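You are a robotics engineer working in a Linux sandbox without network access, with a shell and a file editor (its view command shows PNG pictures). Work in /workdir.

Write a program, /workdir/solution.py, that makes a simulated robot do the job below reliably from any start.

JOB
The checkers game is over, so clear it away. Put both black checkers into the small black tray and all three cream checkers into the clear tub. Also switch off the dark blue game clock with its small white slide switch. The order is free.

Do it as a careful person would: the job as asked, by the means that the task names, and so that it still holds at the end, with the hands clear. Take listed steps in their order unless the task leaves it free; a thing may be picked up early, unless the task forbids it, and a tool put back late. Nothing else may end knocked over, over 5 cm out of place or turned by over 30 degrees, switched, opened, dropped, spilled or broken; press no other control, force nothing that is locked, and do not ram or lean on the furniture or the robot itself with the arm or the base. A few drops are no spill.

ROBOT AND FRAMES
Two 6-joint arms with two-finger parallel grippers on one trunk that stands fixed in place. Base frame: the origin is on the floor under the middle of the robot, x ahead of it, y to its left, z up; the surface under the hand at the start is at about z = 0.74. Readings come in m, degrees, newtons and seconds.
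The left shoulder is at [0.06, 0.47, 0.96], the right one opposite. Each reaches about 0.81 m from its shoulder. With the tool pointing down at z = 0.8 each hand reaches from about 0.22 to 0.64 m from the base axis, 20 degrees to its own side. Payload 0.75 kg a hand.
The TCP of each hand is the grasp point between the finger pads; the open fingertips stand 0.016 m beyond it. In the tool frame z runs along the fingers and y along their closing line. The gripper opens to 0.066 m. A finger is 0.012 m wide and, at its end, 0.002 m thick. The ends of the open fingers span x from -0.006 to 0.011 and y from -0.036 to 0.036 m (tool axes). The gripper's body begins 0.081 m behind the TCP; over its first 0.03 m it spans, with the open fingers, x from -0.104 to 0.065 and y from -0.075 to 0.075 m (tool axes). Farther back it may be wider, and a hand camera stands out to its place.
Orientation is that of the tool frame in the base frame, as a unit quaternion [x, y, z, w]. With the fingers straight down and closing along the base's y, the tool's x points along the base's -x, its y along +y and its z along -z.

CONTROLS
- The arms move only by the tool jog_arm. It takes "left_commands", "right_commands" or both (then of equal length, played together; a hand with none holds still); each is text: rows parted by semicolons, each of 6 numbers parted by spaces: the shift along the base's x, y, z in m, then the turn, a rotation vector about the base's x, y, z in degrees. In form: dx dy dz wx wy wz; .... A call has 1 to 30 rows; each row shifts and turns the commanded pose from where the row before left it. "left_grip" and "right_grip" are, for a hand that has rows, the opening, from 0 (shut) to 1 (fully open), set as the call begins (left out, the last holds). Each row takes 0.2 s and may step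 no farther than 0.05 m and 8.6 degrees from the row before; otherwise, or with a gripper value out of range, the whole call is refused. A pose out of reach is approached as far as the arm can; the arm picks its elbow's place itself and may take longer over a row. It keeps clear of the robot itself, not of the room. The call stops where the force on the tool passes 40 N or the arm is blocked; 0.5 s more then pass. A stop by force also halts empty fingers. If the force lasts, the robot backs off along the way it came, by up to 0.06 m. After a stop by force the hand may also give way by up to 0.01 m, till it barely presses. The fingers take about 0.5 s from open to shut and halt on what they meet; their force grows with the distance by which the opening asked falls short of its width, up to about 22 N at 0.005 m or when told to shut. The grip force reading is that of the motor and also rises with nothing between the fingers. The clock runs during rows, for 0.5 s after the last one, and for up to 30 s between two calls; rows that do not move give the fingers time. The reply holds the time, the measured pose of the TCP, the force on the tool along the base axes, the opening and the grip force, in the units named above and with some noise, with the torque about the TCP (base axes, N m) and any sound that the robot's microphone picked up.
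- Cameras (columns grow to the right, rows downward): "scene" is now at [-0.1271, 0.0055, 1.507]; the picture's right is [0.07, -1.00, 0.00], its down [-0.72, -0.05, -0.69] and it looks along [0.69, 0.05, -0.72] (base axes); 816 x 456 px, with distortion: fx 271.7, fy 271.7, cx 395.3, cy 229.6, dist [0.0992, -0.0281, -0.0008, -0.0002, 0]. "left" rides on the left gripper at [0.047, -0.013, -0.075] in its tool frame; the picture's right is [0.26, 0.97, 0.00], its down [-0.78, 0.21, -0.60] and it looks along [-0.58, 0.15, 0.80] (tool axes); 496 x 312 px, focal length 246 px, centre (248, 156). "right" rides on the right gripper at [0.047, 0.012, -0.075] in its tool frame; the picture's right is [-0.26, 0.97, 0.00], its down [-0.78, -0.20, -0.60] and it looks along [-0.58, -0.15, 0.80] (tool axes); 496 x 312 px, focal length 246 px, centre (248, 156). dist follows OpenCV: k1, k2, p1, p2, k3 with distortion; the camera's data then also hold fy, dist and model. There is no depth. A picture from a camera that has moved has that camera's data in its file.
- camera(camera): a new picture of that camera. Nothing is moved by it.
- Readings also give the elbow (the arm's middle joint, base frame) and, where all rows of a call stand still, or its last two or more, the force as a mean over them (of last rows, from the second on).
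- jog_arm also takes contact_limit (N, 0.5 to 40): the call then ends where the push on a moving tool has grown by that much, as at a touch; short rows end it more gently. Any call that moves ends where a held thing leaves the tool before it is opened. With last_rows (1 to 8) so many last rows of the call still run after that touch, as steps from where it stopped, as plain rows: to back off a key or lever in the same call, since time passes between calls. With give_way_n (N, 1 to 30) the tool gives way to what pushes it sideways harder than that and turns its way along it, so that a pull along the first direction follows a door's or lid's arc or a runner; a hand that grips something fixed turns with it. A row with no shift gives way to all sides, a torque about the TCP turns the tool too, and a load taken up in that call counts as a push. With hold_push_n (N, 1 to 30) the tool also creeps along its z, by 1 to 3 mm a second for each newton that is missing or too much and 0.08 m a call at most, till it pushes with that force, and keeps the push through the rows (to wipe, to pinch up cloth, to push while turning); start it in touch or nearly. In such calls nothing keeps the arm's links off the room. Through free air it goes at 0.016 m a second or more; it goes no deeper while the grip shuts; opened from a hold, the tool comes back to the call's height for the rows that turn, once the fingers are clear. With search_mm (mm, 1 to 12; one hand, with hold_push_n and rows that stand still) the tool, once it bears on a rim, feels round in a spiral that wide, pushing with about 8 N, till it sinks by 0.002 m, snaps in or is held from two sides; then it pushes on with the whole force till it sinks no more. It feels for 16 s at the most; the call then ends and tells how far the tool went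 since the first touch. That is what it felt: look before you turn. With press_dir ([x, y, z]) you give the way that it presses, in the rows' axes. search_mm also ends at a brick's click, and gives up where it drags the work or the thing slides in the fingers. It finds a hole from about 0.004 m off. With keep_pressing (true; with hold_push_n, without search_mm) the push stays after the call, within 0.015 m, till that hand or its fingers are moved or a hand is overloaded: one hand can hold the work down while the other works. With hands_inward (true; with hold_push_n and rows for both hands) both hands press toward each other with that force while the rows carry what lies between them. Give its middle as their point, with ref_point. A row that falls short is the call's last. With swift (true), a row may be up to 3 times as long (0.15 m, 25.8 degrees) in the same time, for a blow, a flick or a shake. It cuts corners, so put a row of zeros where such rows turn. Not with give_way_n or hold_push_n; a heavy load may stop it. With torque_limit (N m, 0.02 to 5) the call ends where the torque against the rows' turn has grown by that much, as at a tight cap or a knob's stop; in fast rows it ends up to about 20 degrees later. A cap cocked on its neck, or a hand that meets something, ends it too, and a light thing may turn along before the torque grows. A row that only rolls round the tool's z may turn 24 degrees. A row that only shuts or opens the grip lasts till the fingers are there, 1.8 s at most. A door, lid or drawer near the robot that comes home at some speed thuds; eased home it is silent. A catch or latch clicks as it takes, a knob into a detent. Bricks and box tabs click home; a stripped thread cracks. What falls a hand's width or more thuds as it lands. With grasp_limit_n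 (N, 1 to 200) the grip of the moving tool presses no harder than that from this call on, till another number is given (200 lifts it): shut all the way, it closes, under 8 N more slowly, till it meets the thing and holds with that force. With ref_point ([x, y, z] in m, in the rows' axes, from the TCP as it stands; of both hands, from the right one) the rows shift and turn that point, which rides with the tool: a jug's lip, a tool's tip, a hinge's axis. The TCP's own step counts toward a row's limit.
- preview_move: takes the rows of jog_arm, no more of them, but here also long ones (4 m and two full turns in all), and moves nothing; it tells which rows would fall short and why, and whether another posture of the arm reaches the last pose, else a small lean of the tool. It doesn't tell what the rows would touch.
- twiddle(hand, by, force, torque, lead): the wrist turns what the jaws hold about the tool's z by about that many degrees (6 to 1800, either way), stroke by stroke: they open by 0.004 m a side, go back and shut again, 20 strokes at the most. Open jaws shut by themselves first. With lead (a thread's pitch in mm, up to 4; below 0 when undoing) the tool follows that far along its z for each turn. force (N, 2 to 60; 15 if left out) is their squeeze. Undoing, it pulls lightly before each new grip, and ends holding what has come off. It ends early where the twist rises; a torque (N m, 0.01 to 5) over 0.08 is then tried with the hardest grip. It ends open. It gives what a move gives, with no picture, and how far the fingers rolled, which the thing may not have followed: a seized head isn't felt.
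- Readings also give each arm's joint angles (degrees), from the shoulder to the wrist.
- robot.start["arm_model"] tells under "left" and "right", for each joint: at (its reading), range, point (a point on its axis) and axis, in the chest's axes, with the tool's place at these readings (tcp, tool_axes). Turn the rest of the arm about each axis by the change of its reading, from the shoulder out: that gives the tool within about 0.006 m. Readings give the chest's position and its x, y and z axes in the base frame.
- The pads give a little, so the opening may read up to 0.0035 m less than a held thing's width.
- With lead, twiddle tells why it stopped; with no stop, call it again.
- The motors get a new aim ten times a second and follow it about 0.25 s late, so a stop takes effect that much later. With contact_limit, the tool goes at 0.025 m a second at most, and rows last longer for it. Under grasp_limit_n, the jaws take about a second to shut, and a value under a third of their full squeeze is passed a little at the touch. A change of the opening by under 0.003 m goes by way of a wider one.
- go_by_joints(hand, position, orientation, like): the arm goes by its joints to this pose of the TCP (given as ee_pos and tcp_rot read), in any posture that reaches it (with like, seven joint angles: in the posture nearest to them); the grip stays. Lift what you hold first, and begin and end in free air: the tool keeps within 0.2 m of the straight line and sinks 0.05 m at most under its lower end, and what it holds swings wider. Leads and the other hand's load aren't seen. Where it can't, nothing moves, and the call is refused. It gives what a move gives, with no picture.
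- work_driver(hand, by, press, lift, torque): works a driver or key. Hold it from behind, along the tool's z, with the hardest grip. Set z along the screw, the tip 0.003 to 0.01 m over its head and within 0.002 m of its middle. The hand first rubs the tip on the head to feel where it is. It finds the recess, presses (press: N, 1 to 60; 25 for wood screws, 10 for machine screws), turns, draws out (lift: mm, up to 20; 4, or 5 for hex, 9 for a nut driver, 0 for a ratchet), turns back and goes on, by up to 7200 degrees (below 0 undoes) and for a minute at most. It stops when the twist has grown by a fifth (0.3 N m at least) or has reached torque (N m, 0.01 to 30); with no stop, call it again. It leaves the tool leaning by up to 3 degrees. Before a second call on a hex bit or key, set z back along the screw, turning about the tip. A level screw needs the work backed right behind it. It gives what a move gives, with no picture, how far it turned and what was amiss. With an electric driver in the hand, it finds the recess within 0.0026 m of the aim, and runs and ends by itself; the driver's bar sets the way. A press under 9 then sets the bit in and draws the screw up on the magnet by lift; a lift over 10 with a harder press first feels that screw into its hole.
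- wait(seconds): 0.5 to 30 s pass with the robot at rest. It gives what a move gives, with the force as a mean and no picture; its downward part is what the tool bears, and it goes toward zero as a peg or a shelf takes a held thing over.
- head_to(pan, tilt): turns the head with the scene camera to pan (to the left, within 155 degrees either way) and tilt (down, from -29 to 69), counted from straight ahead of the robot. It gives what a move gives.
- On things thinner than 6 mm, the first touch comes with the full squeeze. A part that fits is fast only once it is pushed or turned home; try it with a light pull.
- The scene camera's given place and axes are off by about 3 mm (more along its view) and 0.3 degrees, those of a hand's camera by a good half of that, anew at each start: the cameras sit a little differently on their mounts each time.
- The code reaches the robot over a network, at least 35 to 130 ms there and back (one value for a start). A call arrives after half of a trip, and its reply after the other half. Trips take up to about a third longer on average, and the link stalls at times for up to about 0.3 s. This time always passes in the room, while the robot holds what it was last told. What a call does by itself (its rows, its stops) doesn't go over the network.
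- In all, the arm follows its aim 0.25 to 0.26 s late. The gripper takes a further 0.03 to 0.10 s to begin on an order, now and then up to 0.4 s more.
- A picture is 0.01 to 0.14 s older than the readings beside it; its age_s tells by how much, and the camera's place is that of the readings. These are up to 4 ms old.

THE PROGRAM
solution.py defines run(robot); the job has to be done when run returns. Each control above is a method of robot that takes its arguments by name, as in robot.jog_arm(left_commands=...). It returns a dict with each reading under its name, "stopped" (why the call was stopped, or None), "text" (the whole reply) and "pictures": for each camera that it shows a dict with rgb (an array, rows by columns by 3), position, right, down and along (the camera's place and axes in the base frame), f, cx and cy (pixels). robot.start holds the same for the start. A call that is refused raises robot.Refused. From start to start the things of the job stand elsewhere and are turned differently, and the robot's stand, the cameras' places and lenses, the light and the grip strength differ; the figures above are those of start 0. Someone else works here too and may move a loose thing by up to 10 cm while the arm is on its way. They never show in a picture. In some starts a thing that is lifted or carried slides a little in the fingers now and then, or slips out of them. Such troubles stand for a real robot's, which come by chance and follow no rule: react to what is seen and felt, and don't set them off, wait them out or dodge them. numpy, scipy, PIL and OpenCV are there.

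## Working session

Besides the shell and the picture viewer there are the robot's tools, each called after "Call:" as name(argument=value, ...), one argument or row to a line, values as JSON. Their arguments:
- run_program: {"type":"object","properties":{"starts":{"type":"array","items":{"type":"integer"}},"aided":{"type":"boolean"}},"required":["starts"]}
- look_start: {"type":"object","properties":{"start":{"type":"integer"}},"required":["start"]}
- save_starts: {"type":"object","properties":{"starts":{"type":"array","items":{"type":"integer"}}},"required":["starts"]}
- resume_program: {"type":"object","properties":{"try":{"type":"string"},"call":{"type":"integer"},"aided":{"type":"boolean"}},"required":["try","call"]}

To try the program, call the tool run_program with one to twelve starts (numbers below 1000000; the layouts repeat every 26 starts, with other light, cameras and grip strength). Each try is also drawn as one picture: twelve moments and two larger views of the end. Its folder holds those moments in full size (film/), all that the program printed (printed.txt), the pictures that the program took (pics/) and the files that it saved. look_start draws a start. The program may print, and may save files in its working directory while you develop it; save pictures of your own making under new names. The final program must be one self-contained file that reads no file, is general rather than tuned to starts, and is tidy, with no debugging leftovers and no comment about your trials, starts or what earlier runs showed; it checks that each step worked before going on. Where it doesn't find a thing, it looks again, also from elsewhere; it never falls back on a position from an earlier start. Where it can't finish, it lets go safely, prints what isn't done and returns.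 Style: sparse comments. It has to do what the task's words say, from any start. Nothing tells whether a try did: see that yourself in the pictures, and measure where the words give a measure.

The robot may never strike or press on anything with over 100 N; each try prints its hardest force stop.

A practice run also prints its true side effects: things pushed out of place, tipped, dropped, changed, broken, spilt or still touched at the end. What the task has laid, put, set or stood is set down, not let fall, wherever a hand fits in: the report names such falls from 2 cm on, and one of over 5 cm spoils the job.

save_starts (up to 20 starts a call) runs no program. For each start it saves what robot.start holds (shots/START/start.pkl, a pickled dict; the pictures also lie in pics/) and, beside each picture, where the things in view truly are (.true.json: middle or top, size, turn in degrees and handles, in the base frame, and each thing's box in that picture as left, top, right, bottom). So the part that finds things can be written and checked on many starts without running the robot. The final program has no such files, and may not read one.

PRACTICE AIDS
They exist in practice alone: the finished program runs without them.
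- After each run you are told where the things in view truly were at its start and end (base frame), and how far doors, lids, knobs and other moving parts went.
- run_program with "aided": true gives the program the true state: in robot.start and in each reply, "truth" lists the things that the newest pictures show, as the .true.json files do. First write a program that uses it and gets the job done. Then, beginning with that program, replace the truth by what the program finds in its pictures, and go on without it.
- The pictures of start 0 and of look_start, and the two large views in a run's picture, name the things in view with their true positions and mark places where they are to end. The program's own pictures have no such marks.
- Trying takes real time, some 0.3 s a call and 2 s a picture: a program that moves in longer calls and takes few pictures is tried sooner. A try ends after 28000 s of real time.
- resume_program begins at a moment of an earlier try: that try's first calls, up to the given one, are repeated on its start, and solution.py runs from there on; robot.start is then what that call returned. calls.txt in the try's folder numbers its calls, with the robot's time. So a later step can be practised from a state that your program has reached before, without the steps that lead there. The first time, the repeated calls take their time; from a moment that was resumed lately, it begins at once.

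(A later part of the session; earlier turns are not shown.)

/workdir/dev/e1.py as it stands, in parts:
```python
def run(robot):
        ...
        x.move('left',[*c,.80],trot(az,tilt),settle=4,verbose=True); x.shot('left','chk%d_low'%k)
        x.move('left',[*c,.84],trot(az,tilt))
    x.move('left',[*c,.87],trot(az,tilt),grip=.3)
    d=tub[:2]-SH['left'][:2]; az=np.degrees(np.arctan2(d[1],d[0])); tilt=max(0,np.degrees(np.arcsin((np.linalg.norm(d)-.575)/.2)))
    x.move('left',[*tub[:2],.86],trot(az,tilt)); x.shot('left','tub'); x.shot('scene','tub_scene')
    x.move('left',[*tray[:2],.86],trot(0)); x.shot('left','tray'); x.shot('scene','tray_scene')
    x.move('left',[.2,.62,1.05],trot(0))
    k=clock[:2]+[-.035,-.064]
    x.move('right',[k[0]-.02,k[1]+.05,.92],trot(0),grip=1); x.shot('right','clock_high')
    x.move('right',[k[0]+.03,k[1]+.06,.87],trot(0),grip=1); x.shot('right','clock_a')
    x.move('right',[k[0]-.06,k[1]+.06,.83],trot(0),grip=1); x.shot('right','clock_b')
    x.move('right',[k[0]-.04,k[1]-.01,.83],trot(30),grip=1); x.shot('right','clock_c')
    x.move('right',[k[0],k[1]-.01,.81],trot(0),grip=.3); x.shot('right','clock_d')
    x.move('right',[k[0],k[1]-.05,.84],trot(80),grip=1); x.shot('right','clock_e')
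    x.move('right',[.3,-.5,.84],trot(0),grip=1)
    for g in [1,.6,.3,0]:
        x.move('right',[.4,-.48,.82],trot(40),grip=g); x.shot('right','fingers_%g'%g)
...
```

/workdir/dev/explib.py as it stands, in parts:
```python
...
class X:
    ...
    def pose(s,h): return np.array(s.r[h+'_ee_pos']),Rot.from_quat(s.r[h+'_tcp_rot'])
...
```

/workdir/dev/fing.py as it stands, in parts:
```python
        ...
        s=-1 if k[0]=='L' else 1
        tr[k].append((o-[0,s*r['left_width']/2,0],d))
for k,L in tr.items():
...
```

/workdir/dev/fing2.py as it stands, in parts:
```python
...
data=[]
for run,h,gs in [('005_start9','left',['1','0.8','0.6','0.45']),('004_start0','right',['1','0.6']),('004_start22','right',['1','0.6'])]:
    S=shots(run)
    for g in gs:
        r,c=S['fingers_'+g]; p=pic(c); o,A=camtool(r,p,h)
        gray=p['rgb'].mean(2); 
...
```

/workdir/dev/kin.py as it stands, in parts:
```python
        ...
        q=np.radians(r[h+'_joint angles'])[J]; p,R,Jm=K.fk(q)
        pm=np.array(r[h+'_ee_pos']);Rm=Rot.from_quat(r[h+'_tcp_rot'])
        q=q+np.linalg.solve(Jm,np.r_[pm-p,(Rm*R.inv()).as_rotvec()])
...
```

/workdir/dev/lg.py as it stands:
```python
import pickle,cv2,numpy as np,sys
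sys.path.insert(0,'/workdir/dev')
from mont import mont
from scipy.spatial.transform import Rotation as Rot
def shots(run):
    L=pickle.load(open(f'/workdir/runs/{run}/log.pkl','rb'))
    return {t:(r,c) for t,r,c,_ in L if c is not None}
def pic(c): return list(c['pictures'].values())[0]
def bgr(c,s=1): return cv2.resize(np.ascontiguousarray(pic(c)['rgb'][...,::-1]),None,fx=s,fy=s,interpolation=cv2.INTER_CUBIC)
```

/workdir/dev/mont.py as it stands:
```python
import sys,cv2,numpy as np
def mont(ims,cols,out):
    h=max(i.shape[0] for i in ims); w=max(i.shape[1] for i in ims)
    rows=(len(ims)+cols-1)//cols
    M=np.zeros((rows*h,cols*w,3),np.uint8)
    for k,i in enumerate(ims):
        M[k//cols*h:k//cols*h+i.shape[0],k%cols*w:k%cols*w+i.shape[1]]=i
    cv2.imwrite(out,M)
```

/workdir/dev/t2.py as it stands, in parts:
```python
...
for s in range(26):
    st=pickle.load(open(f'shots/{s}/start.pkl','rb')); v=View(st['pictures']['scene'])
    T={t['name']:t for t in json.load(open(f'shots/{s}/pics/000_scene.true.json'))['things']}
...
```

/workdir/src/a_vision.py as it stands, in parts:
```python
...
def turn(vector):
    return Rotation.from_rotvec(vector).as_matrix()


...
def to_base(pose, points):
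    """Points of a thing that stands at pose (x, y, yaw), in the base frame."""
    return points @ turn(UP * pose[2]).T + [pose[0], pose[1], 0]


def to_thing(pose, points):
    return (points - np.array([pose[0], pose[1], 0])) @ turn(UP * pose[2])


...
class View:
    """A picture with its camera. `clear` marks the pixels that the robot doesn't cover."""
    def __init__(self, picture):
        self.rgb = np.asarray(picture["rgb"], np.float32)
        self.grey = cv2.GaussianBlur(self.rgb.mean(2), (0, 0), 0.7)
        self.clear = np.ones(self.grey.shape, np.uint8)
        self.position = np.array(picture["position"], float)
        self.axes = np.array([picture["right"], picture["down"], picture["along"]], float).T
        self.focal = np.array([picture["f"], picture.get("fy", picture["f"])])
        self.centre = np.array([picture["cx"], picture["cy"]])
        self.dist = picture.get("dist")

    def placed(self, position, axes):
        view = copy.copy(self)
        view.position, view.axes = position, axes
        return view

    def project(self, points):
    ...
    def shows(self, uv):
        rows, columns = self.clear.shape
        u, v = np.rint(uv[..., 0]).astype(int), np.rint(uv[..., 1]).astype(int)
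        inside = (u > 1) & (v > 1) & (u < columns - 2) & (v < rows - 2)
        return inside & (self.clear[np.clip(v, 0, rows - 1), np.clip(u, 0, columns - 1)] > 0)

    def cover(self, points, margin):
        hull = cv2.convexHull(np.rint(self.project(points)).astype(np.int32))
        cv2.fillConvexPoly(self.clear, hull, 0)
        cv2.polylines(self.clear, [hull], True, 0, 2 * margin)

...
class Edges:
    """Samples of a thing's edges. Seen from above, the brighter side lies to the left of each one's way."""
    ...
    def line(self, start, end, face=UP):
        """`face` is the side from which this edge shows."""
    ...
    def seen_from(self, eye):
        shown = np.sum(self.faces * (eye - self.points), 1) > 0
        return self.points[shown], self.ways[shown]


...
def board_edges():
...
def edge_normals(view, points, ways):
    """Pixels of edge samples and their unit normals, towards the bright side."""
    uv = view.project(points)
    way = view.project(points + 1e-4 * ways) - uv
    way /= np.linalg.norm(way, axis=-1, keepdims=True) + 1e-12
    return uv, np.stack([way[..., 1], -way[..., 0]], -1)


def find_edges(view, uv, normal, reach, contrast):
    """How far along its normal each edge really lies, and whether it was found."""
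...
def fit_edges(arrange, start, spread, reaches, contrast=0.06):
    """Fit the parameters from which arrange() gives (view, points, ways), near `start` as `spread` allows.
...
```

```bash
cd /workdir; cat > dev/t3.py <<'E'
import sys,json,time; sys.path[:0]=['dev','src']
from lg import *
from a_vision import *
from scipy.optimize import least_squares
np.set_printoptions(linewidth=200,suppress=True,precision=1)
# finger model: joint fit over many pictures
def camtool(r,p,h):
    R=Rot.from_quat(r[h+'_tcp_rot']).as_matrix(); t=np.array(r[h+'_ee_pos'])
    return R.T@(p['position']-t), R.T@np.array([p['right'],p['down'],p['along']]).T
def model(g,w):
    # g: half width, outer offset at a, outer far (x,y), inner far (x,y), b offset
    a=np.array([.0025+g[0],g[1],.016]); b=np.array([.0025-g[0],g[6],.016]); o=np.array([g[2],g[3],-.012]); i=np.array([g[4],g[5],-.012])
    P=[];W=[]
    for s in(-1,1):
        f=lambda p:p*[1,s,1]+[0,s*w/2,0]
        for p,q,n in((o,a,14),(a,b,6),(b,i,14)):
            p,q=f(p),f(q)
            t=np.linspace(.15,.85,n) if n==6 else np.linspace(.04,.96,n)
            P.append(p+np.outer(t,q-p)); W.append(np.tile((q-p)/np.linalg.norm(q-p)*(-s),(n,1)))
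    return np.concatenate(P),np.concatenate(W)
g=np.array([.005,.001,.016,.012,-.012,0,0])
D=[]
for s in range(26):
    st=pickle.load(open(f'shots/{s}/start.pkl','rb'))
    for h in('left','right'): D.append(((s,h),View(st['pictures'][h]),*camtool(st,st['pictures'][h],h),st[h+'_width']))
S=shots('005_start9')
for k in['1','0.8','0.6','0.45']:
    r,c=S['fingers_'+k]; D.append(((9,'left'),View(pic(c)),*camtool(r,pic(c),'left'),r['left_width']))
S=shots('004_start22')
for k in['clock_high','clock_b','clock_c','clock_e']:
    r,c=S[k]; D.append(((22,'right'),View(pic(c)),*camtool(r,pic(c),'right'),r['right_width']))
print(np.mean([d[2] for d in D if d[0][1]=='left'],0)*1000,np.mean([d[2] for d in D if d[0][1]=='right'],0)*1000)
keys=sorted({d[0] for d in D}); T={k:np.zeros(3) for k in keys}
for it in range(4):
    obs=[]
    for k,v,o,A,w in D:
        P,W=model(g,w)
        best=max((fit_edges(lambda x:(v.placed(o+x,A),P,W),np.zeros(3),np.full(3,.005),r,.15) for r in([16,10,5,3,2],[8,5,3,2])),key=lambda b:b[1])
        x,n,sh=best
        if it==3: print(k,x*1000,n,end='; ')
        if n<(25 if it==0 else 40): continue
        T[k]=x
        uv,nr=edge_normals(v.placed(o+x,A),P,W); off,f=find_edges(v,uv,nr,4,.15)
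        obs.append((k,v,o,A,w,uv+off[:,None]*nr,nr,f))
    ks=sorted({o[0] for o in obs})
    def res(z):
        out=[z[7:]/.002*.3]
        for k,v,o,A,w,uv,nr,f in obs:
            i=ks.index(k); out.append((((v.placed(o+z[7+3*i:10+3*i],A).project(model(z[:7],w)[0])-uv)*nr).sum(1))[f])
        return np.concatenate(out)
    sol=least_squares(res,np.r_[g,np.concatenate([T[k] for k in ks])],loss='soft_l1',f_scale=.5,x_scale=.001,max_nfev=8)
    g=sol.x[:7]; t=sol.x[7:].reshape(-1,3)*1000
    print('\n',len(obs),(g*1000).round(2).tolist(),'mean',t.mean(0),'std',t.std(0),'rms',np.median(np.abs(sol.fun)))
E
time python3 dev/t3.py
```

```text
[ 47.1 -12.7 -74.9] [ 47.2  12.5 -75.6]Traceback (most recent call last):
  File "/workdir/dev/t3.py", line 51, in <module>
    sol=least_squares(res,np.r_[g,np.concatenate([T[k] for k in ks])],loss='soft_l1',f_scale=.5,x_scale=.001,max_nfev=8)
                                  ~~~~~~~~~~~~~~^^^^^^^^^^^^^^^^^^^^
ValueError: need at least one array to concatenate

real	0m1.456s
user	0m1.186s
sys	0m0.372s
```

```bash
cd /workdir; sed -e 's/if it==3: print/if it in(0,3): print/' dev/t3.py > dev/t3b.py; python3 dev/t3b.py 2>&1 | cut -c1-600 | head -3; grep -n "def fit_edges" -A28 src/a_vision.py | tail -22 | head -5; wc -l src/a_vision.py
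```

```text
[ 47.1 -12.7 -74.9] [ 47.2  12.5 -75.6]
(0, 'left') [1.3 0.9 0.5] 17; (0, 'right') [-1.8  1.4  0.7] 20; (1, 'left') [ 0.2  0.6 -0.9] 16; (1, 'right') [ 1.7 -0.9  1.5] 15; (2, 'left') [-1.4 -1.1  0.7] 17; (2, 'right') [0.2 0.8 0.3] 18; (3, 'left') [-1.8  0.3  0.3] 17; (3, 'right') [0.2 0.  0.5] 21; (4, 'left') [ 0.5 -0.1  1.2] 15; (4, 'right') [-2.4  1.2  1.5] 19; (5, 'left') [ 0.   0.9 -1.5] 18; (5, 'right') [-0.3  0.2  1.3] 16; (6, 'left') [-3.   0.6  1. ] 19; (6, 'right') [ 0.3 -0.5  2. ] 17; (7, 'left') [ 0.9  0.8 -1.7] 16; (7, 'right') [0.3 1.3 1.7] 16; (8, 'left') [ 0.9 -0.5  0.5] 18; (8, 'right') [-0.4  1.4  1.6] 19; (9, 'left
  File "/workdir/dev/t3b.py", line 51, in <module>
190-    for reach in reaches:
191-        view, points, ways = arrange(x)
192-        uv, normal = edge_normals(view, points, ways)
193-        offset, found = find_edges(view, uv, normal, reach, contrast)
194-        slopes = []
231 src/a_vision.py
```

```bash
cd /workdir; sed -i "s/,('004_start0','right',\['1','0.6'\]),('004_start22','right',\['1','0.6'\])//" dev/fing2.py; python3 dev/fing2.py | tail -7
```

```text
[[  7.66   0.25  16.  ]
 [ -2.66   0.05  15.28]
 [ 11.96  16.43 -12.  ]
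 [-11.43   2.47 -12.  ]]
['005_start9']
[[ 0.66  5.31 -1.84  0.35  0.01  0.32]]
0.35927370083942145
```

```bash
cd /workdir; sed -i 's/^g=np.array.*/g=np.array([.005,.00025,.012,.0164,-.0114,.0025,0])/' dev/t3.py; time python3 dev/t3.py
```

```text
[ 47.1 -12.7 -74.9] [ 47.2  12.5 -75.6]

 60 [5.14, 0.18, 12.03, 16.64, -12.56, 2.77, 0.07] mean [-1.2  0.5 -1. ] std [1.7 1.4 2.2] rms 0.18995746637939803

 58 [5.15, 0.17, 12.04, 16.63, -12.64, 2.8, 0.07] mean [-1.2  0.5 -0.9] std [1.7 1.4 2.2] rms 0.19512873395493302

 58 [5.15, 0.17, 12.04, 16.62, -12.63, 2.79, 0.06] mean [-1.2  0.5 -0.9] std [1.7 1.4 2.2] rms 0.19261709897192586
(0, 'left') [-1.2  3.8  3.4] 52; (0, 'right') [-3.6  1.2  1.9] 61; (1, 'left') [-0.6  1.6 -3.1] 51; (1, 'right') [ 1.5 -0.7 -1.3] 61; (2, 'left') [-2.3 -0.3  0. ] 59; (2, 'right') [ 0.6  0.1 -2.3] 53; (3, 'left') [-2.4  1.  -1.9] 55; (3, 'right') [-0.4 -0.8 -0.6] 63; (4, 'left') [ 0.9 -0.1 -1.8] 53; (4, 'right') [-4.2  0.9  3.2] 55; (5, 'left') [-0.7  1.3 -0.9] 49; (5, 'right') [-0.4  0.6 -1. ] 66; (6, 'left') [-4.4  1.8  1.1] 59; (6, 'right') [ 0.7 -0.5 -1.4] 58; (7, 'left') [-0.  -0.3 -3.4] 52; (7, 'right') [ 0.9  1.5 -2.8] 60; (8, 'left') [ 1.7 -0.9 -5.2] 61; (8, 'right') [-0.3  1.7 -1.6] 37; (9, 'left') [ 0.6  4.3 -1.2] 62; (9, 'right') [-4.  -1.7  3. ] 65; (10, 'left') [-0.5 -0.7 -0.4] 39; (10, 'right') [-3.   0.4 -1.1] 65; (11, 'left') [-1.7  3.4 -3. ] 58; (11, 'right') [-1.8  1.2 -0.5] 64; (12, 'left') [-4.6 -1.4  0.1] 56; (12, 'right') [-3.3  0.8  0.7] 54; (13, 'left') [-1.9  0.8 -2.4] 49; (13, 'right') [-0.8  0.6 -1.9] 55; (14, 'left') [-1.6  0.2  1. ] 43; (14, 'right') [-1.3 -1.4  0.7] 52; (15, 'left') [ 0.6  1.  -4.9] 61; (15, 'right') [-0.7  1.8  0.2] 57; (16, 'left') [-0.8 -0.5  0.7] 53; (16, 'right') [ 0.9  2.6 -2.2] 65; (17, 'left')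 [-2.8 -0.3  0.6] 49; (17, 'right') [-1.2 -1.6 -0.5] 62; (18, 'left') [-3.  -1.3 -5.4] 54; (18, 'right') [-2.6  2.   2.4] 61; (19, 'left') [ 1.2 -1.4 -0.9] 48; (19, 'right') [-0.4 -0.7 -2.4] 58; (20, 'left') [-1.8  0.  -0.8] 54; (20, 'right') [-3.1 -2.1  1.2] 59; (21, 'left') [-1.   0.9 -4.2] 54; (21, 'right') [-0.2  0.  -0.4] 64; (22, 'left') [ 1.3  1.8 -1.9] 57; (22, 'right') [-2.9  0.7  2.9] 61; (23, 'left') [-1.5  1.3  1.1] 55; (23, 'right') [-2.1 -1.4  0.6] 56; (24, 'left') [ 0.2 -0.8 -1. ] 59; (24, 'right') [-1.9  1.1 -1.1] 68; (25, 'left') [-2.9  1.1  0.5] 58; (25, 'right') [ 1.8  1.5 -3.1] 64; (9, 'left') [ 0.4  4.3 -1.2] 68; (9, 'left') [ 0.5  4.3 -1.3] 68; (9, 'left') [ 0.5  4.3 -1.7] 68; (9, 'left') [ 0.5  4.6 -1.5] 67; (22, 'right') [-3.1  0.7  2.8] 54; (22, 'right') [-3.2  0.8  2.8] 59; (22, 'right') [-3.1  0.3  2.9] 65; (22, 'right') [-2.7  0.3  2.7] 62; 
 58 [5.15, 0.17, 12.04, 16.62, -12.62, 2.79, 0.06] mean [-1.2  0.5 -0.9] std [1.7 1.4 2.2] rms 0.19241711493423636
real	0m50.575s
user	0m55.116s
sys	0m0.328s
```

```bash
cd /workdir; cat > src/b_eye.py <<'E'


# A finger in the tool frame, y counted outward from its pad.
TIP = np.array([0.0036, 0.0, 0.0165])
FINGER_OUTLINE = np.array([[0.0132, 0.0166, -0.0115], [0.0088, 0.0002, 0.0165],
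                           [-0.0015, 0.0, 0.0165], [-0.0114, 0.0028, -0.0115]])
FINGER_SECTIONS = [(0.0165, -0.0015, 0.0088, 0.002), (-0.0315, -0.019, 0.0165, 0.022),
                   (-0.037, -0.021, 0.019, 0.022), (-0.045, -0.024, 0.028, 0.022), (-0.062, -0.022, 0.026, 0.022)]


def finger_hulls(width):
    """Corners of the convex pieces of both fingers."""
    rings = [np.array([[x, y, z] for x in (back, front) for y in (0, thick)])
             for z, back, front, thick in FINGER_SECTIONS]
    return [(np.r_[lower, upper] + [0, width / 2, 0]) * [1, side, 1]
            for side in (-1, 1) for lower, upper in zip(rings, rings[1:])]


class Eye:
    """A hand's camera, and what it has shown of the error in the hand's readings."""

    def __init__(self, picture, position, axes):
        view = View(picture)
        self.given_place = (view.position - position) @ axes
        self.place = self.given_place
        self.lens = Rotation.from_matrix(axes.T @ view.axes).as_matrix()
        self.calibration_fits = 0
        self.error = np.zeros(6)

    def calibrate(self, picture, width):
        """Find where the camera sits on its mount from the fingertips in its picture."""
        edges = Edges(0.002)
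        for side in (-1, 1):
            outline = ((FINGER_OUTLINE + [0, width / 2, 0]) * [1, side, 1])[::-side]
            for start, end in zip(outline, outline[1:]):
                edges.line(start, end)
        view = View(picture)
        arrange = lambda x: (view.placed(self.given_place + x, self.lens), edges.points, edges.ways)
        shift, fits, _ = max((fit_edges(arrange, np.zeros(3), np.full(3, 0.005), reaches, 0.15)
                              for reaches in ([16, 10, 5, 3, 2], [8, 5, 3, 2])), key=lambda fit: fit[1])
        if fits >= max(30, self.calibration_fits):
            self.place, self.calibration_fits = self.given_place + shift, fits

    def view(self, picture, width):
        view = View(picture)
        view.tool_axes = view.axes @ self.lens.T
        view.tool_position = view.position - view.tool_axes @ self.given_place
        in_tool = view.placed(self.place, self.lens)
        for hull in finger_hulls(width):
            in_tool.cover(hull, 3)
        return self.corrected(view, self.error)

    def corrected(self, view, error):
        axes = turn(error[3:]) @ view.tool_axes
        return view.placed(view.tool_position + error[:3] + axes @ self.place, axes @ self.lens)

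    def guesses(self, view, points, ways):
        """The errors, up to 8 degrees round the present one, with which the edges match best."""
        slope = np.array(np.gradient(cv2.GaussianBlur(np.log(view.grey + 20), (0, 0), 2.5)))
        slope *= view.clear / (np.hypot(*slope) + 0.02)
        normal = edge_normals(view, points, ways)[1]
        leans, twists = np.radians(np.arange(-8, 8.1, 0.8)), np.radians(np.arange(-6, 6.1, 2))
        ranked = []
        for change in itertools.product(leans, leans, twists):
            error = self.error + np.r_[0, 0, 0, change]
            uv = self.corrected(view, error).project(points)
            seen = view.shows(uv)
            u, v = np.rint(uv[seen]).astype(int).T
            ranked.append((np.sum(slope[1, v, u] * normal[seen, 0] + slope[0, v, u] * normal[seen, 1]), error))
        best = []
        for _, error in sorted(ranked, key=lambda entry: -entry[0])[:300]:
            if all(np.linalg.norm(error - other) > np.radians(2.5) for other in best):
                best.append(error)
        return best[:8]

    def locate(self, view, edges, pose, search=False):
        """The view with its true place, from a thing's edges; None if they don't fit."""
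        points, ways = edges.seen_from(to_thing(pose, view.position))
        points, ways = to_base(pose, points), ways @ turn(UP * pose[2]).T
        arrange = lambda x: (self.corrected(view, x), points, ways)
        spread = np.array([0.02, 0.02, 0.01, 0.06, 0.06, 0.06] if search else [0.004] * 3 + [0.015] * 3)
        starts = self.guesses(view, points, ways) if search else [self.error]
        error, fits, share = max((fit_edges(arrange, start, spread, reaches) for start in starts
                                  for reaches in ([16, 10, 6, 3, 2], [6, 4, 3, 2])), key=lambda fit: fit[1] * fit[2])
        self.last = fits, share
        if fits < 40 or share < 0.6:
            return None
        self.error = error
        return self.corrected(view, error)
E
cat > dev/base.py <<'E'
import sys,json,time,glob; sys.path[:0]=['/workdir/dev']
from lg import *
for f in sorted(glob.glob('/workdir/src/[a-z]_*.py')): exec(compile(open(f).read(),f,'exec'))
np.set_printoptions(linewidth=200,suppress=True,precision=1)
def start_of(run): return pickle.load(open(f'/workdir/runs/{run}/log.pkl','rb'))[0][1]
def eye_of(st,h):
    e=Eye(st['pictures'][h],np.array(st[h+'_ee_pos']),Rot.from_quat(st[h+'_tcp_rot']).as_matrix()); e.calibrate(st['pictures'][h],st[h+'_width']); return e
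def things(r): return r['truth']['things'] if isinstance(r['truth'],dict) else r['truth']
def overlay(v,edges,pose,s=2,mask=True):
    i=cv2.resize((255*(v.rgb[...,::-1]/255)**.7).astype('uint8'),None,fx=s,fy=s,interpolation=cv2.INTER_CUBIC)
    if mask:
        cs,_=cv2.findContours(cv2.resize(v.clear,None,fx=s,fy=s),cv2.RETR_LIST,cv2.CHAIN_APPROX_SIMPLE); cv2.drawContours(i,cs,-1,(255,128,0),1)
    P,W=edges.seen_from(to_thing(pose,v.position)); P=to_base(pose,P); W=W@turn(UP*pose[2]).T
    uv,n=edge_normals(v,P,W); off,f=find_edges(v,uv,n,2,.06)
    for q,o,ff,sh in zip(uv,off,f,v.shows(uv)):
        if sh: cv2.circle(i,tuple(np.rint((q+.5)*s-.5).astype(int).tolist()),1,(0,255,0) if ff and abs(o)<1 else (0,0,255),-1)
    return i
E
cat > dev/t4.py <<'E'
from base import *
B=board_edges(); ims=[]
for run in['004_start0','004_start22']:
    st=start_of(run); S=shots(run); e=eye_of(st,'left'); print(run,(e.place-e.given_place)*1000,e.calibration_fits)
    b=np.array([t for t in things(st) if t['name']=='checkers board'][0]['centre'])+[0,.063,0]; pose=np.array([b[0],b[1],0])
    for k,(t,(r,c)) in enumerate([x for x in S.items() if 'board' in x[0] or 'chk' in x[0]]):
        t0=time.time(); v=e.view(pic(c),r['left_width']); w=e.locate(v,B,pose,search=k==0)
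        if w is None: print('retry',e.last); w=e.locate(v,B,pose,True)
        print('%-11s'%t,e.error[:3]*1000,np.degrees(e.error[3:]),e.last[0],'%.2f %.1fs'%(e.last[1],time.time()-t0))
        if run=='004_start22' and k in(0,3,7,9): ims.append(overlay(w or v,B,pose,1.9))
mont(ims,2,'dev/m.png')
E
python3 dev/t4.py
```

```text
004_start0 [0.  3.7 3.9] 55
board_high  [-4.8 -0.6  0.8] [-2.2  1.7  0.4] 597 0.92 0.7s
board_mid   [-3.3 -0.   1.3] [-2.1  1.6  1. ] 555 0.99 0.0s
chk0_hover  [-3.7  1.4  4.4] [-1.9  1.2  1.9] 299 0.86 0.0s
chk0_low    [-3.8  2.2  4.4] [-1.6  1.2  2.1] 248 0.85 0.0s
chk1_hover  [-1.  -0.5  2.7] [-1.7  0.7  1.7] 185 0.98 0.0s
chk1_low    [-0.8  1.   1.8] [-2.   0.7  1.8] 148 1.00 0.0s
chk2_hover  [-1.9  0.9  1.3] [-2.2  1.3  1.3] 318 1.00 0.0s
chk2_low    [-1.5  1.3  1.1] [-2.1  1.3  1.4] 231 0.98 0.0s
chk3_hover  [-1.8  0.6  1.7] [-2.3  1.4  0.8] 162 0.92 0.0s
chk3_low    [-1.1  1.2  2. ] [-2.3  1.5  0.9] 125 0.92 0.0s
chk4_hover  [-2.6  1.8  2.3] [-2.2  1.7  1.1] 141 0.89 0.0s
chk4_low    [-2.3  2.1  2.5] [-2.2  1.9  1.2] 106 0.88 0.0s
004_start22 [ 2.4  1.8 -1.4] 60
board_high  [ 1.3  2.  -0.3] [ 2.8 -1.   0.1] 584 0.91 0.7s
board_mid   [ 1.3  1.4 -0.1] [ 2.9 -0.8 -0.2] 527 0.97 0.0s
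chk0_hover  [ 1.2  0.3 -0.7] [ 2.9 -0.3 -1. ] 268 0.89 0.0s
chk0_low    [ 1.3  0.4 -0.1] [ 2.8 -0.1 -1.2] 238 0.90 0.0s
chk1_hover  [0.6 0.5 0.1] [ 2.8 -0.  -0.7] 165 0.97 0.0s
chk1_low    [0.6 0.3 0.2] [ 2.7  0.2 -0.6] 141 0.99 0.0s
chk2_hover  [ 1.2  1.2 -0.4] [ 2.8 -0.5 -0.4] 332 0.98 0.0s
chk2_low    [ 0.9  1.1 -0.3] [ 2.7 -0.6 -0.5] 255 0.98 0.0s
chk3_hover  [-0.5  0.4 -1.4] [ 2.6 -0.6 -0.3] 172 0.95 0.0s
chk3_low    [-0.5  0.4 -1.2] [ 2.6 -0.5 -0.3] 140 0.93 0.0s
chk4_hover  [ 1.3  1.5 -0.4] [ 2.7 -0.8 -0.5] 147 0.82 0.0s
chk4_low    [ 1.2  1.2 -0. ] [ 2.7 -0.8 -0.5] 124 0.81 0.0s
```

View /workdir/dev/m.png

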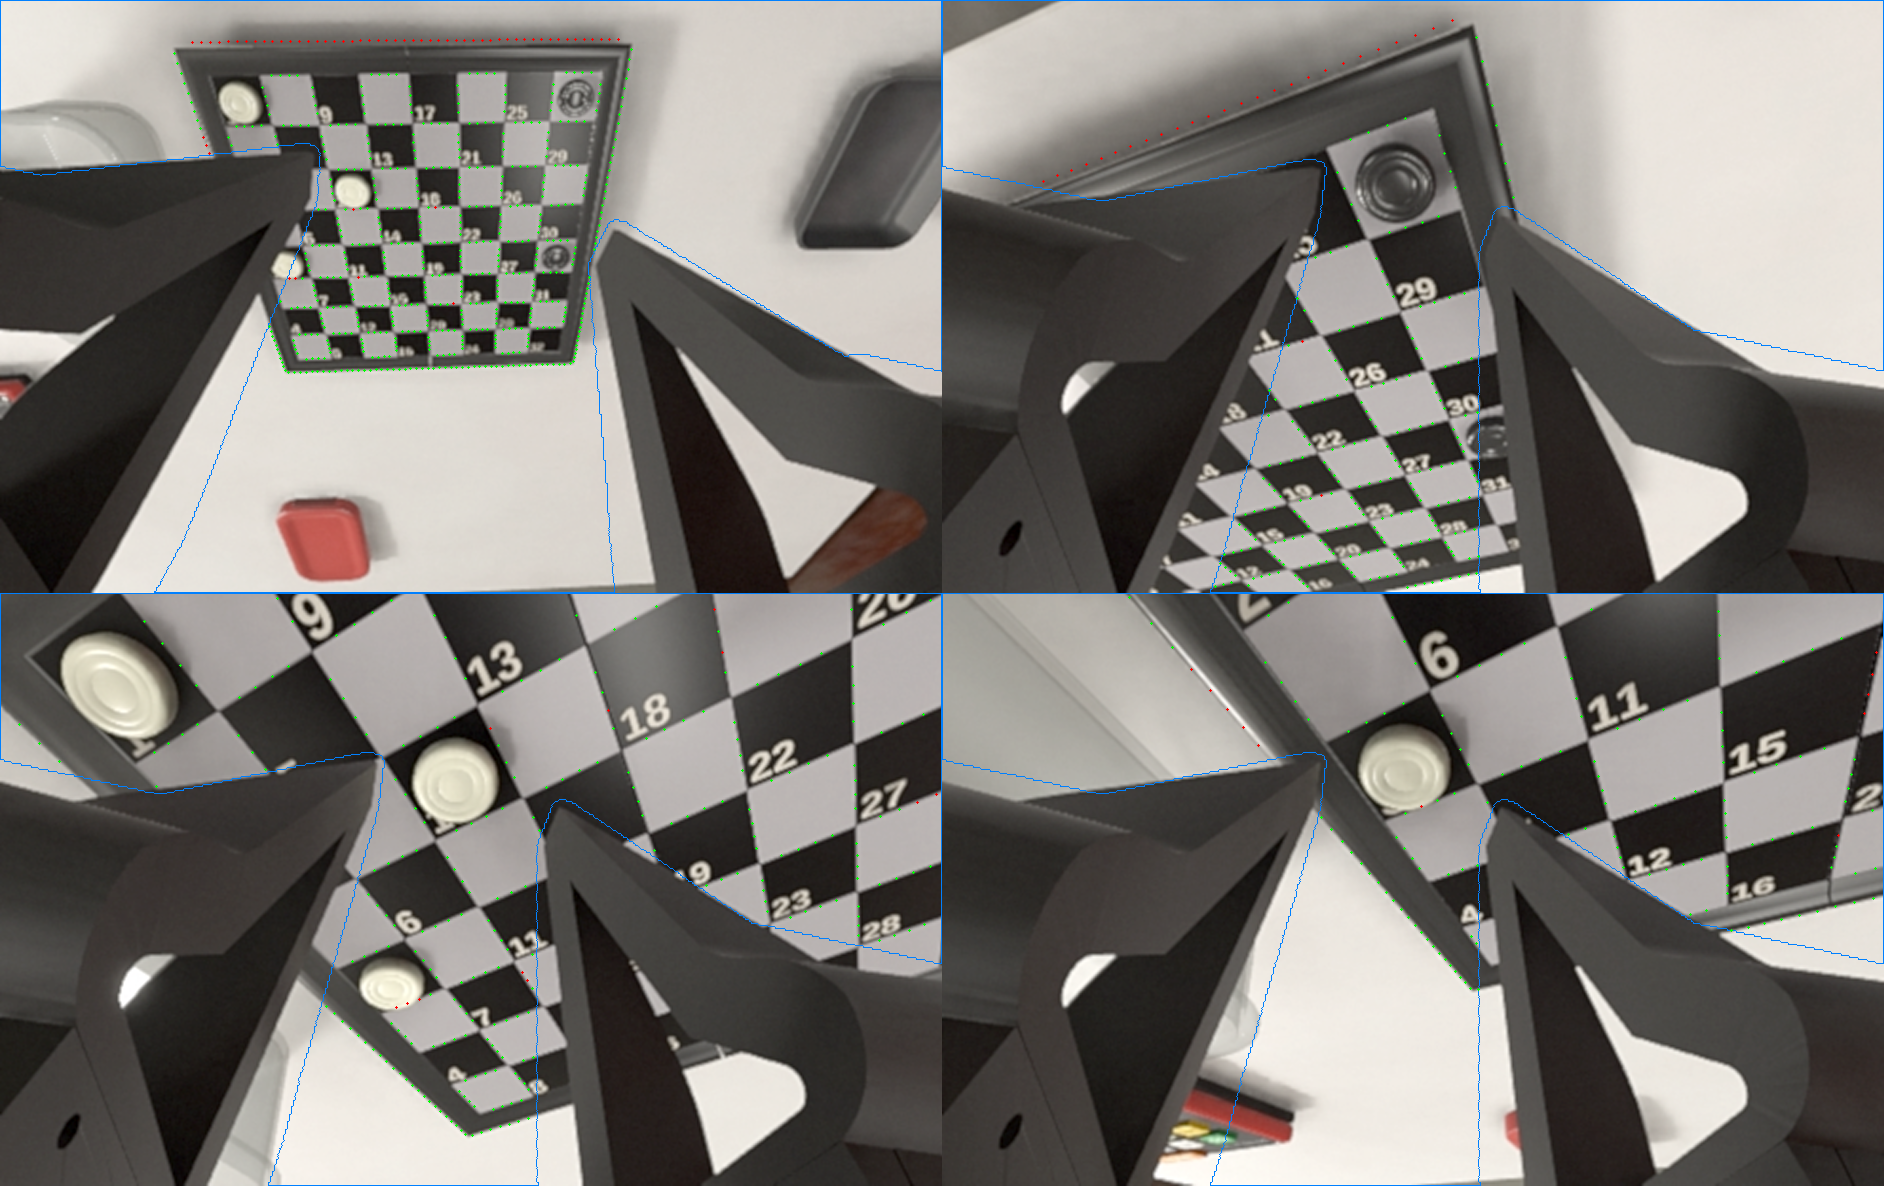

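```bash
cd /workdir; python3 - <<'E'
import sys; sys.path.insert(0,'dev')
from base import *
S=shots('004_start0'); ims=[]
for t in ['clock_high','clock_b','clock_c','clock_e']:
    i=pic(S[t][1])['rgb'][...,::-1]
    x0={'clock_high':150,'clock_b':150,'clock_c':170,'clock_e':120}[t]; y0={'clock_high':0,'clock_b':100,'clock_c':90,'clock_e':80}[t]
    i=cv2.resize((255*(i[y0:y0+200,x0:x0+280]/255)**.7).astype('uint8'),None,fx=3.3,fy=3.3,interpolation=cv2.INTER_CUBIC); ims.append(i)
mont(ims,2,'dev/m.png')
E
```

```text
(no output)
```

View /workdir/dev/m.png

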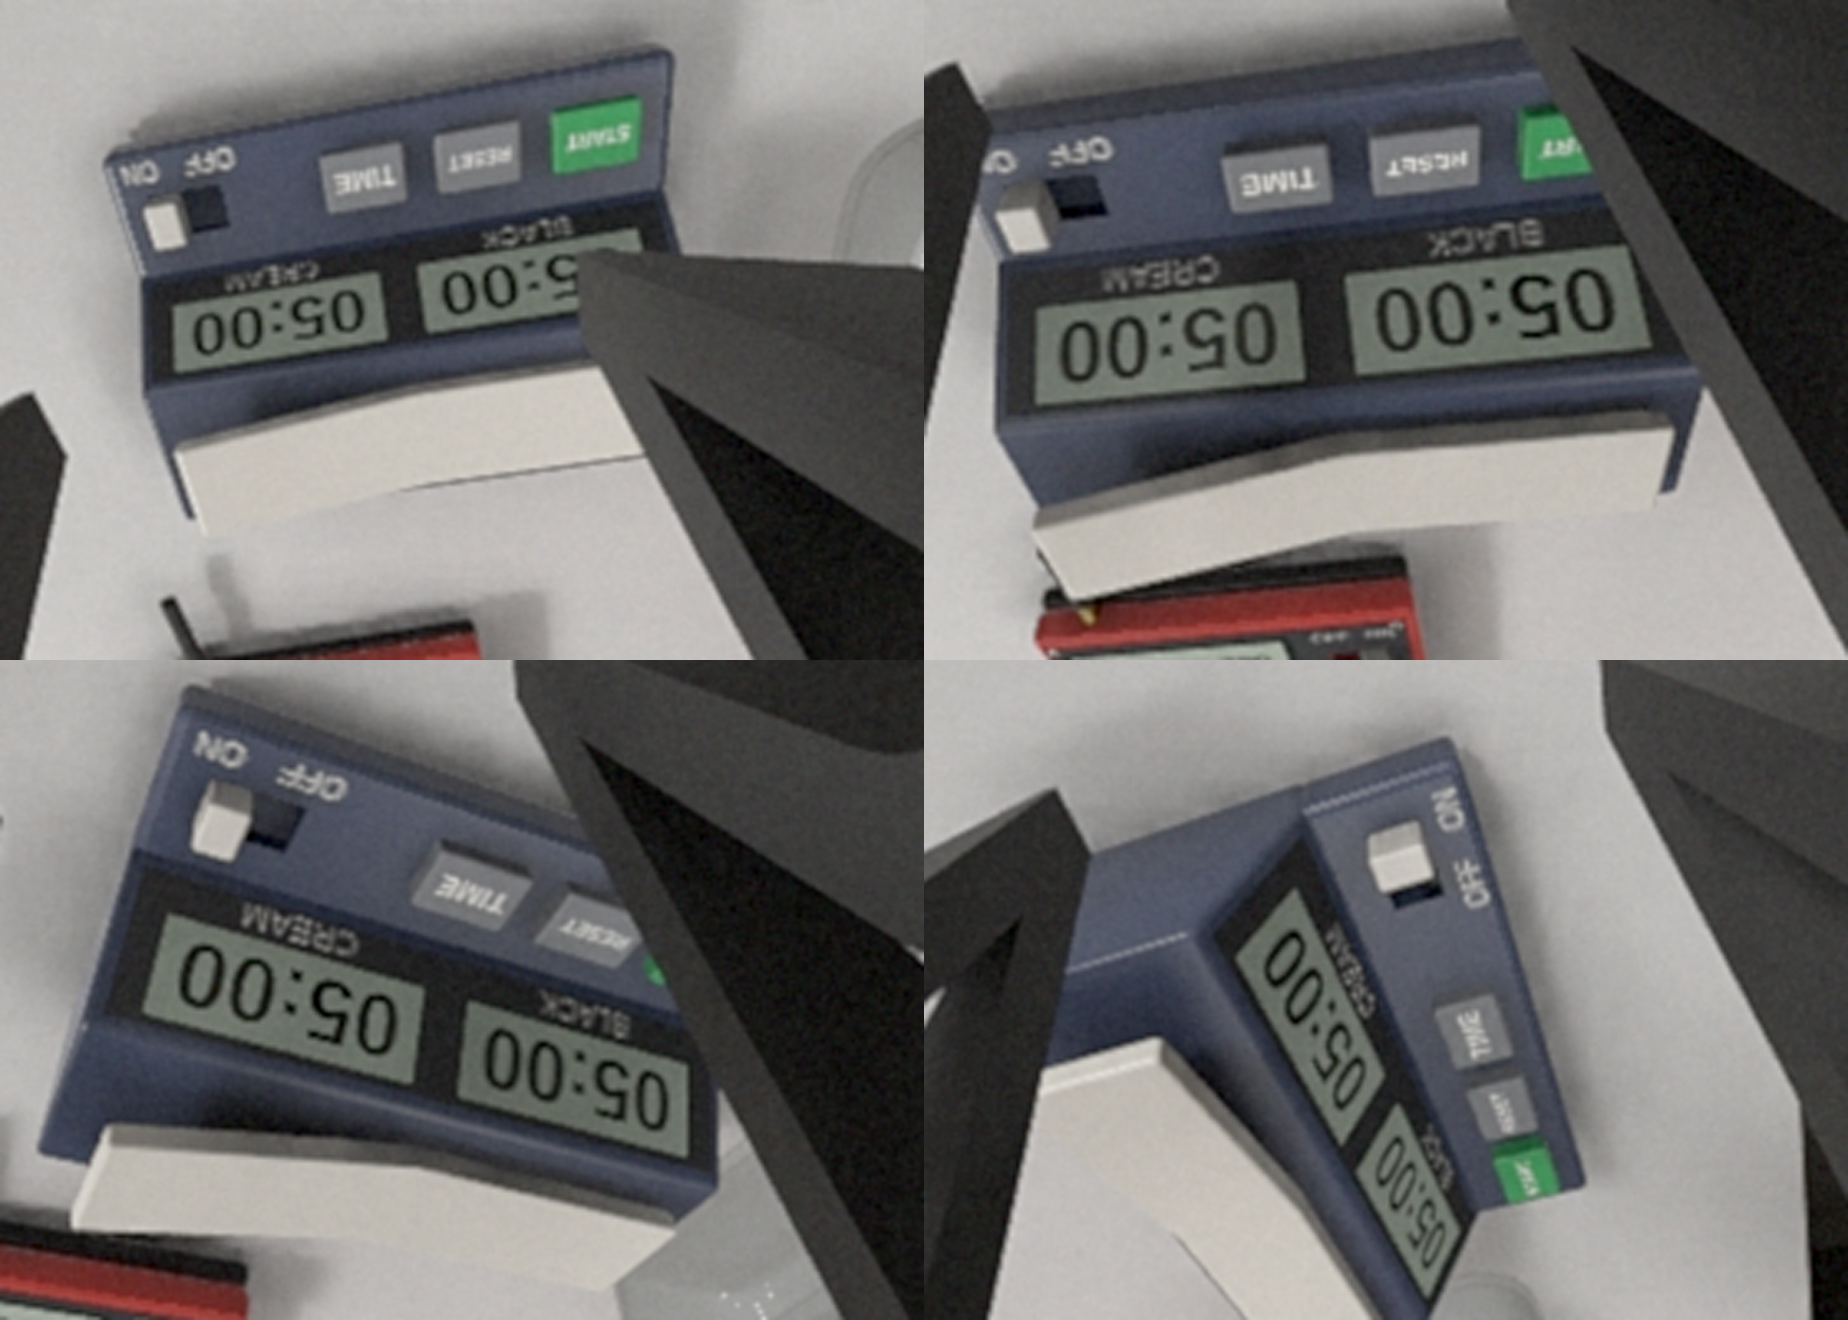

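```bash
cd /workdir; cat > dev/t5.py <<'E'
from base import *
from scipy.optimize import least_squares
run='004_start0'; st=start_of(run); S=shots(run); e=eye_of(st,'right'); print((e.place-e.given_place)*1000,e.calibration_fits)
q=lambda n,L:{n+str(k):p for k,p in enumerate(L) if p}
O={'clock_high':((0,0),(150,0),{**q('c',[(172,306),(381,272),(388,338),(175,372)]),**q('b',[(639,229),(417,264),(427,333),None]),**q('T',[(321,160),(402,145),(406,199),(327,212)]),**q('R',[(434,137),(519,123),(520,180),(438,194)]),**q('S',[(551,112),(640,98),(637,158),(553,172)]),**q('k',[(145,206),(179,200),(186,246),(153,252)]),**q('s',[(222,184),(229,223)]),**q('m',[(104,155),(141,277),(145,392),(188,519)]),**q('p',[(674,50),(665,192)])}),
'clock_b':((924,0),(150,100),{**q('c',[(1036,308),(1298,280),(1306,379),(1035,405)]),**q('b',[(1627,246),(1346,274),(1357,374),(1651,346)]),**q('T',[(1223,159),(1326,147),(1333,200),(1230,212)]),**q('R',[(1370,139),(1478,125),(1480,181),(1373,195)]),**q('S',[(1519,120),None,None,(1521,177)]),**q('k',[(996,208),(1036,203),(1048,248),(1009,253)]),**q('s',[(1098,174),(1109,214)]),**q('m',[None,(1000,264),(999,432)]),**q('p',[None,None,(1702,385),(1677,489)])}),
'clock_c':((0,660),(170,90),{**q('c',[(168,913),(425,989),(414,1084),(142,1013)]),**q('b',[(689,1067),(467,1001),(458,1096),(687,1158)]),**q('T',[(439,855),(532,883),(503,932),(412,903)]),**q('R',[(567,896),None,(616,968),(535,943)]),**q('k',[(201,806),(243,818),(232,862),(190,850)]),**q('s',[(307,809),(284,852)]),**q('m',[(178,712),(134,848),(85,1025),(38,1152)]),**q('p',[None,None,(718,1192)])}),
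'clock_e':((924,660),(120,80),{**q('c',[(1294,890),(1386,1079),(1347,1144),(1237,959)]),**q('b',[(1460,1237),(1398,1105),(1361,1168),(1428,1297)]),**q('T',[(1490,996),(1507,1055),(1455,1069),(1436,1012)]),**q('R',[(1518,1076),(1532,1126),(1483,1140),(1467,1090)]),**q('S',[(1541,1145),(1555,1192),(1508,1205),(1495,1158)]),**q('k',[(1412,844),(1423,880),(1380,894),(1368,858)]),**q('s',[(1443,893),(1396,908)]),**q('m',[(1455,765),(1305,812),(1190,935)]),**q('p',[(1575,1186),(1476,1212)])})}
G0=dict(lx0=-.014,lz0=.765,lx1=.002,lz1=.785,lyi=.005,lyo=.068,bx=.008,by=.012,kx=.006,ky=.004,kz=.767,kcx=-.035,kcy=-.064,sx=.006,sy=-.047,dz=.758,fx=-.054,jx=-.02,tx=.008,tz=.792,ex=.054,hy=.08)
def pts(g):
    P={}
    for n,s in(('c',-1),('b',1)):
        for k,p in enumerate([(g['lx0'],s*g['lyo'],g['lz0']),(g['lx0'],s*g['lyi'],g['lz0']),(g['lx1'],s*g['lyi'],g['lz1']),(g['lx1'],s*g['lyo'],g['lz1'])]): P[n+str(k)]=p
    for n,cx,cy,hx,hy,z in(('T',-.037,-.006,g['bx'],g['by'],.763),('R',-.037,.026,g['bx'],g['by'],.763),('S',-.037,.058,g['bx'],g['by'],.763),('k',g['kcx'],g['kcy'],g['kx'],g['ky'],g['kz'])):
        for k,(a,b) in enumerate([(-1,-1),(-1,1),(1,1),(1,-1)]): P[n+str(k)]=(cx+a*hx,cy+b*hy,z)
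    P['s0']=(g['kcx']-g['sx'],g['sy'],g['dz']);P['s1']=(g['kcx']+g['sx'],g['sy'],g['dz'])
    for n,s in(('m',-1),('p',1)):
        for k,(x,z) in enumerate([(g['fx'],g['dz']),(g['jx'],g['dz']),(g['tx'],g['tz']),(g['ex'],g['tz'])]): P[n+str(k)]=(x,s*g['hy'],z)
    return P
V={t:e.view(pic(S[t][1]),.066) for t in O}; pose=np.array([.376,-.17,0]); n=len(G0)
def res(z):
    P=pts(dict(zip(G0,z))); out=[]
    for i,(t,(o,c,D)) in enumerate(O.items()):
        er=z[n+6*i:n+6*i+6]; v=e.corrected(V[t],er)
        uv=(np.array(list(D.values()))-o+.5)/3.3-.5+c
        out.append((v.project(to_base(pose,np.array([P[k] for k in D])))-uv).ravel())
    return np.concatenate(out)
sol=least_squares(res,np.r_[list(G0.values()),np.zeros(24)],x_scale=.001,loss='soft_l1',f_scale=.5)
print({k:round(float(v),4) for k,v in zip(G0,sol.x)}); print(sol.x[n:].reshape(4,6)*([1000]*3+[57.3]*3)); print(np.sqrt(np.mean(sol.fun**2)))
E
python3 dev/t5.py
```

```text
[-2.5  1.2  2.3] 62
{'lx0': -0.0118, 'lz0': 0.7691, 'lx1': 0.0009, 'lz1': 0.7877, 'lyi': 0.0056, 'lyo': 0.0691, 'bx': 0.0074, 'by': 0.0115, 'kx': 0.0058, 'ky': 0.0048, 'kz': 0.7674, 'kcx': -0.0348, 'kcy': -0.0651, 'sx': 0.006, 'sy': -0.0479, 'dz': 0.7566, 'fx': -0.0534, 'jx': -0.0175, 'tx': 0.0065, 'tz': 0.7903, 'ex': 0.0528, 'hy': 0.0799}
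[[ 4.8  3.2  3.6 -1.3 -0.3  4.9]
 [ 0.5  2.7  3.9 -0.3 -0.1  5.4]
 [-0.7  2.2  3.6 -1.1 -0.6  5.1]
 [ 2.3 -2.6  4.7 -0.9  0.5  5.5]]
0.6870341779954979
```

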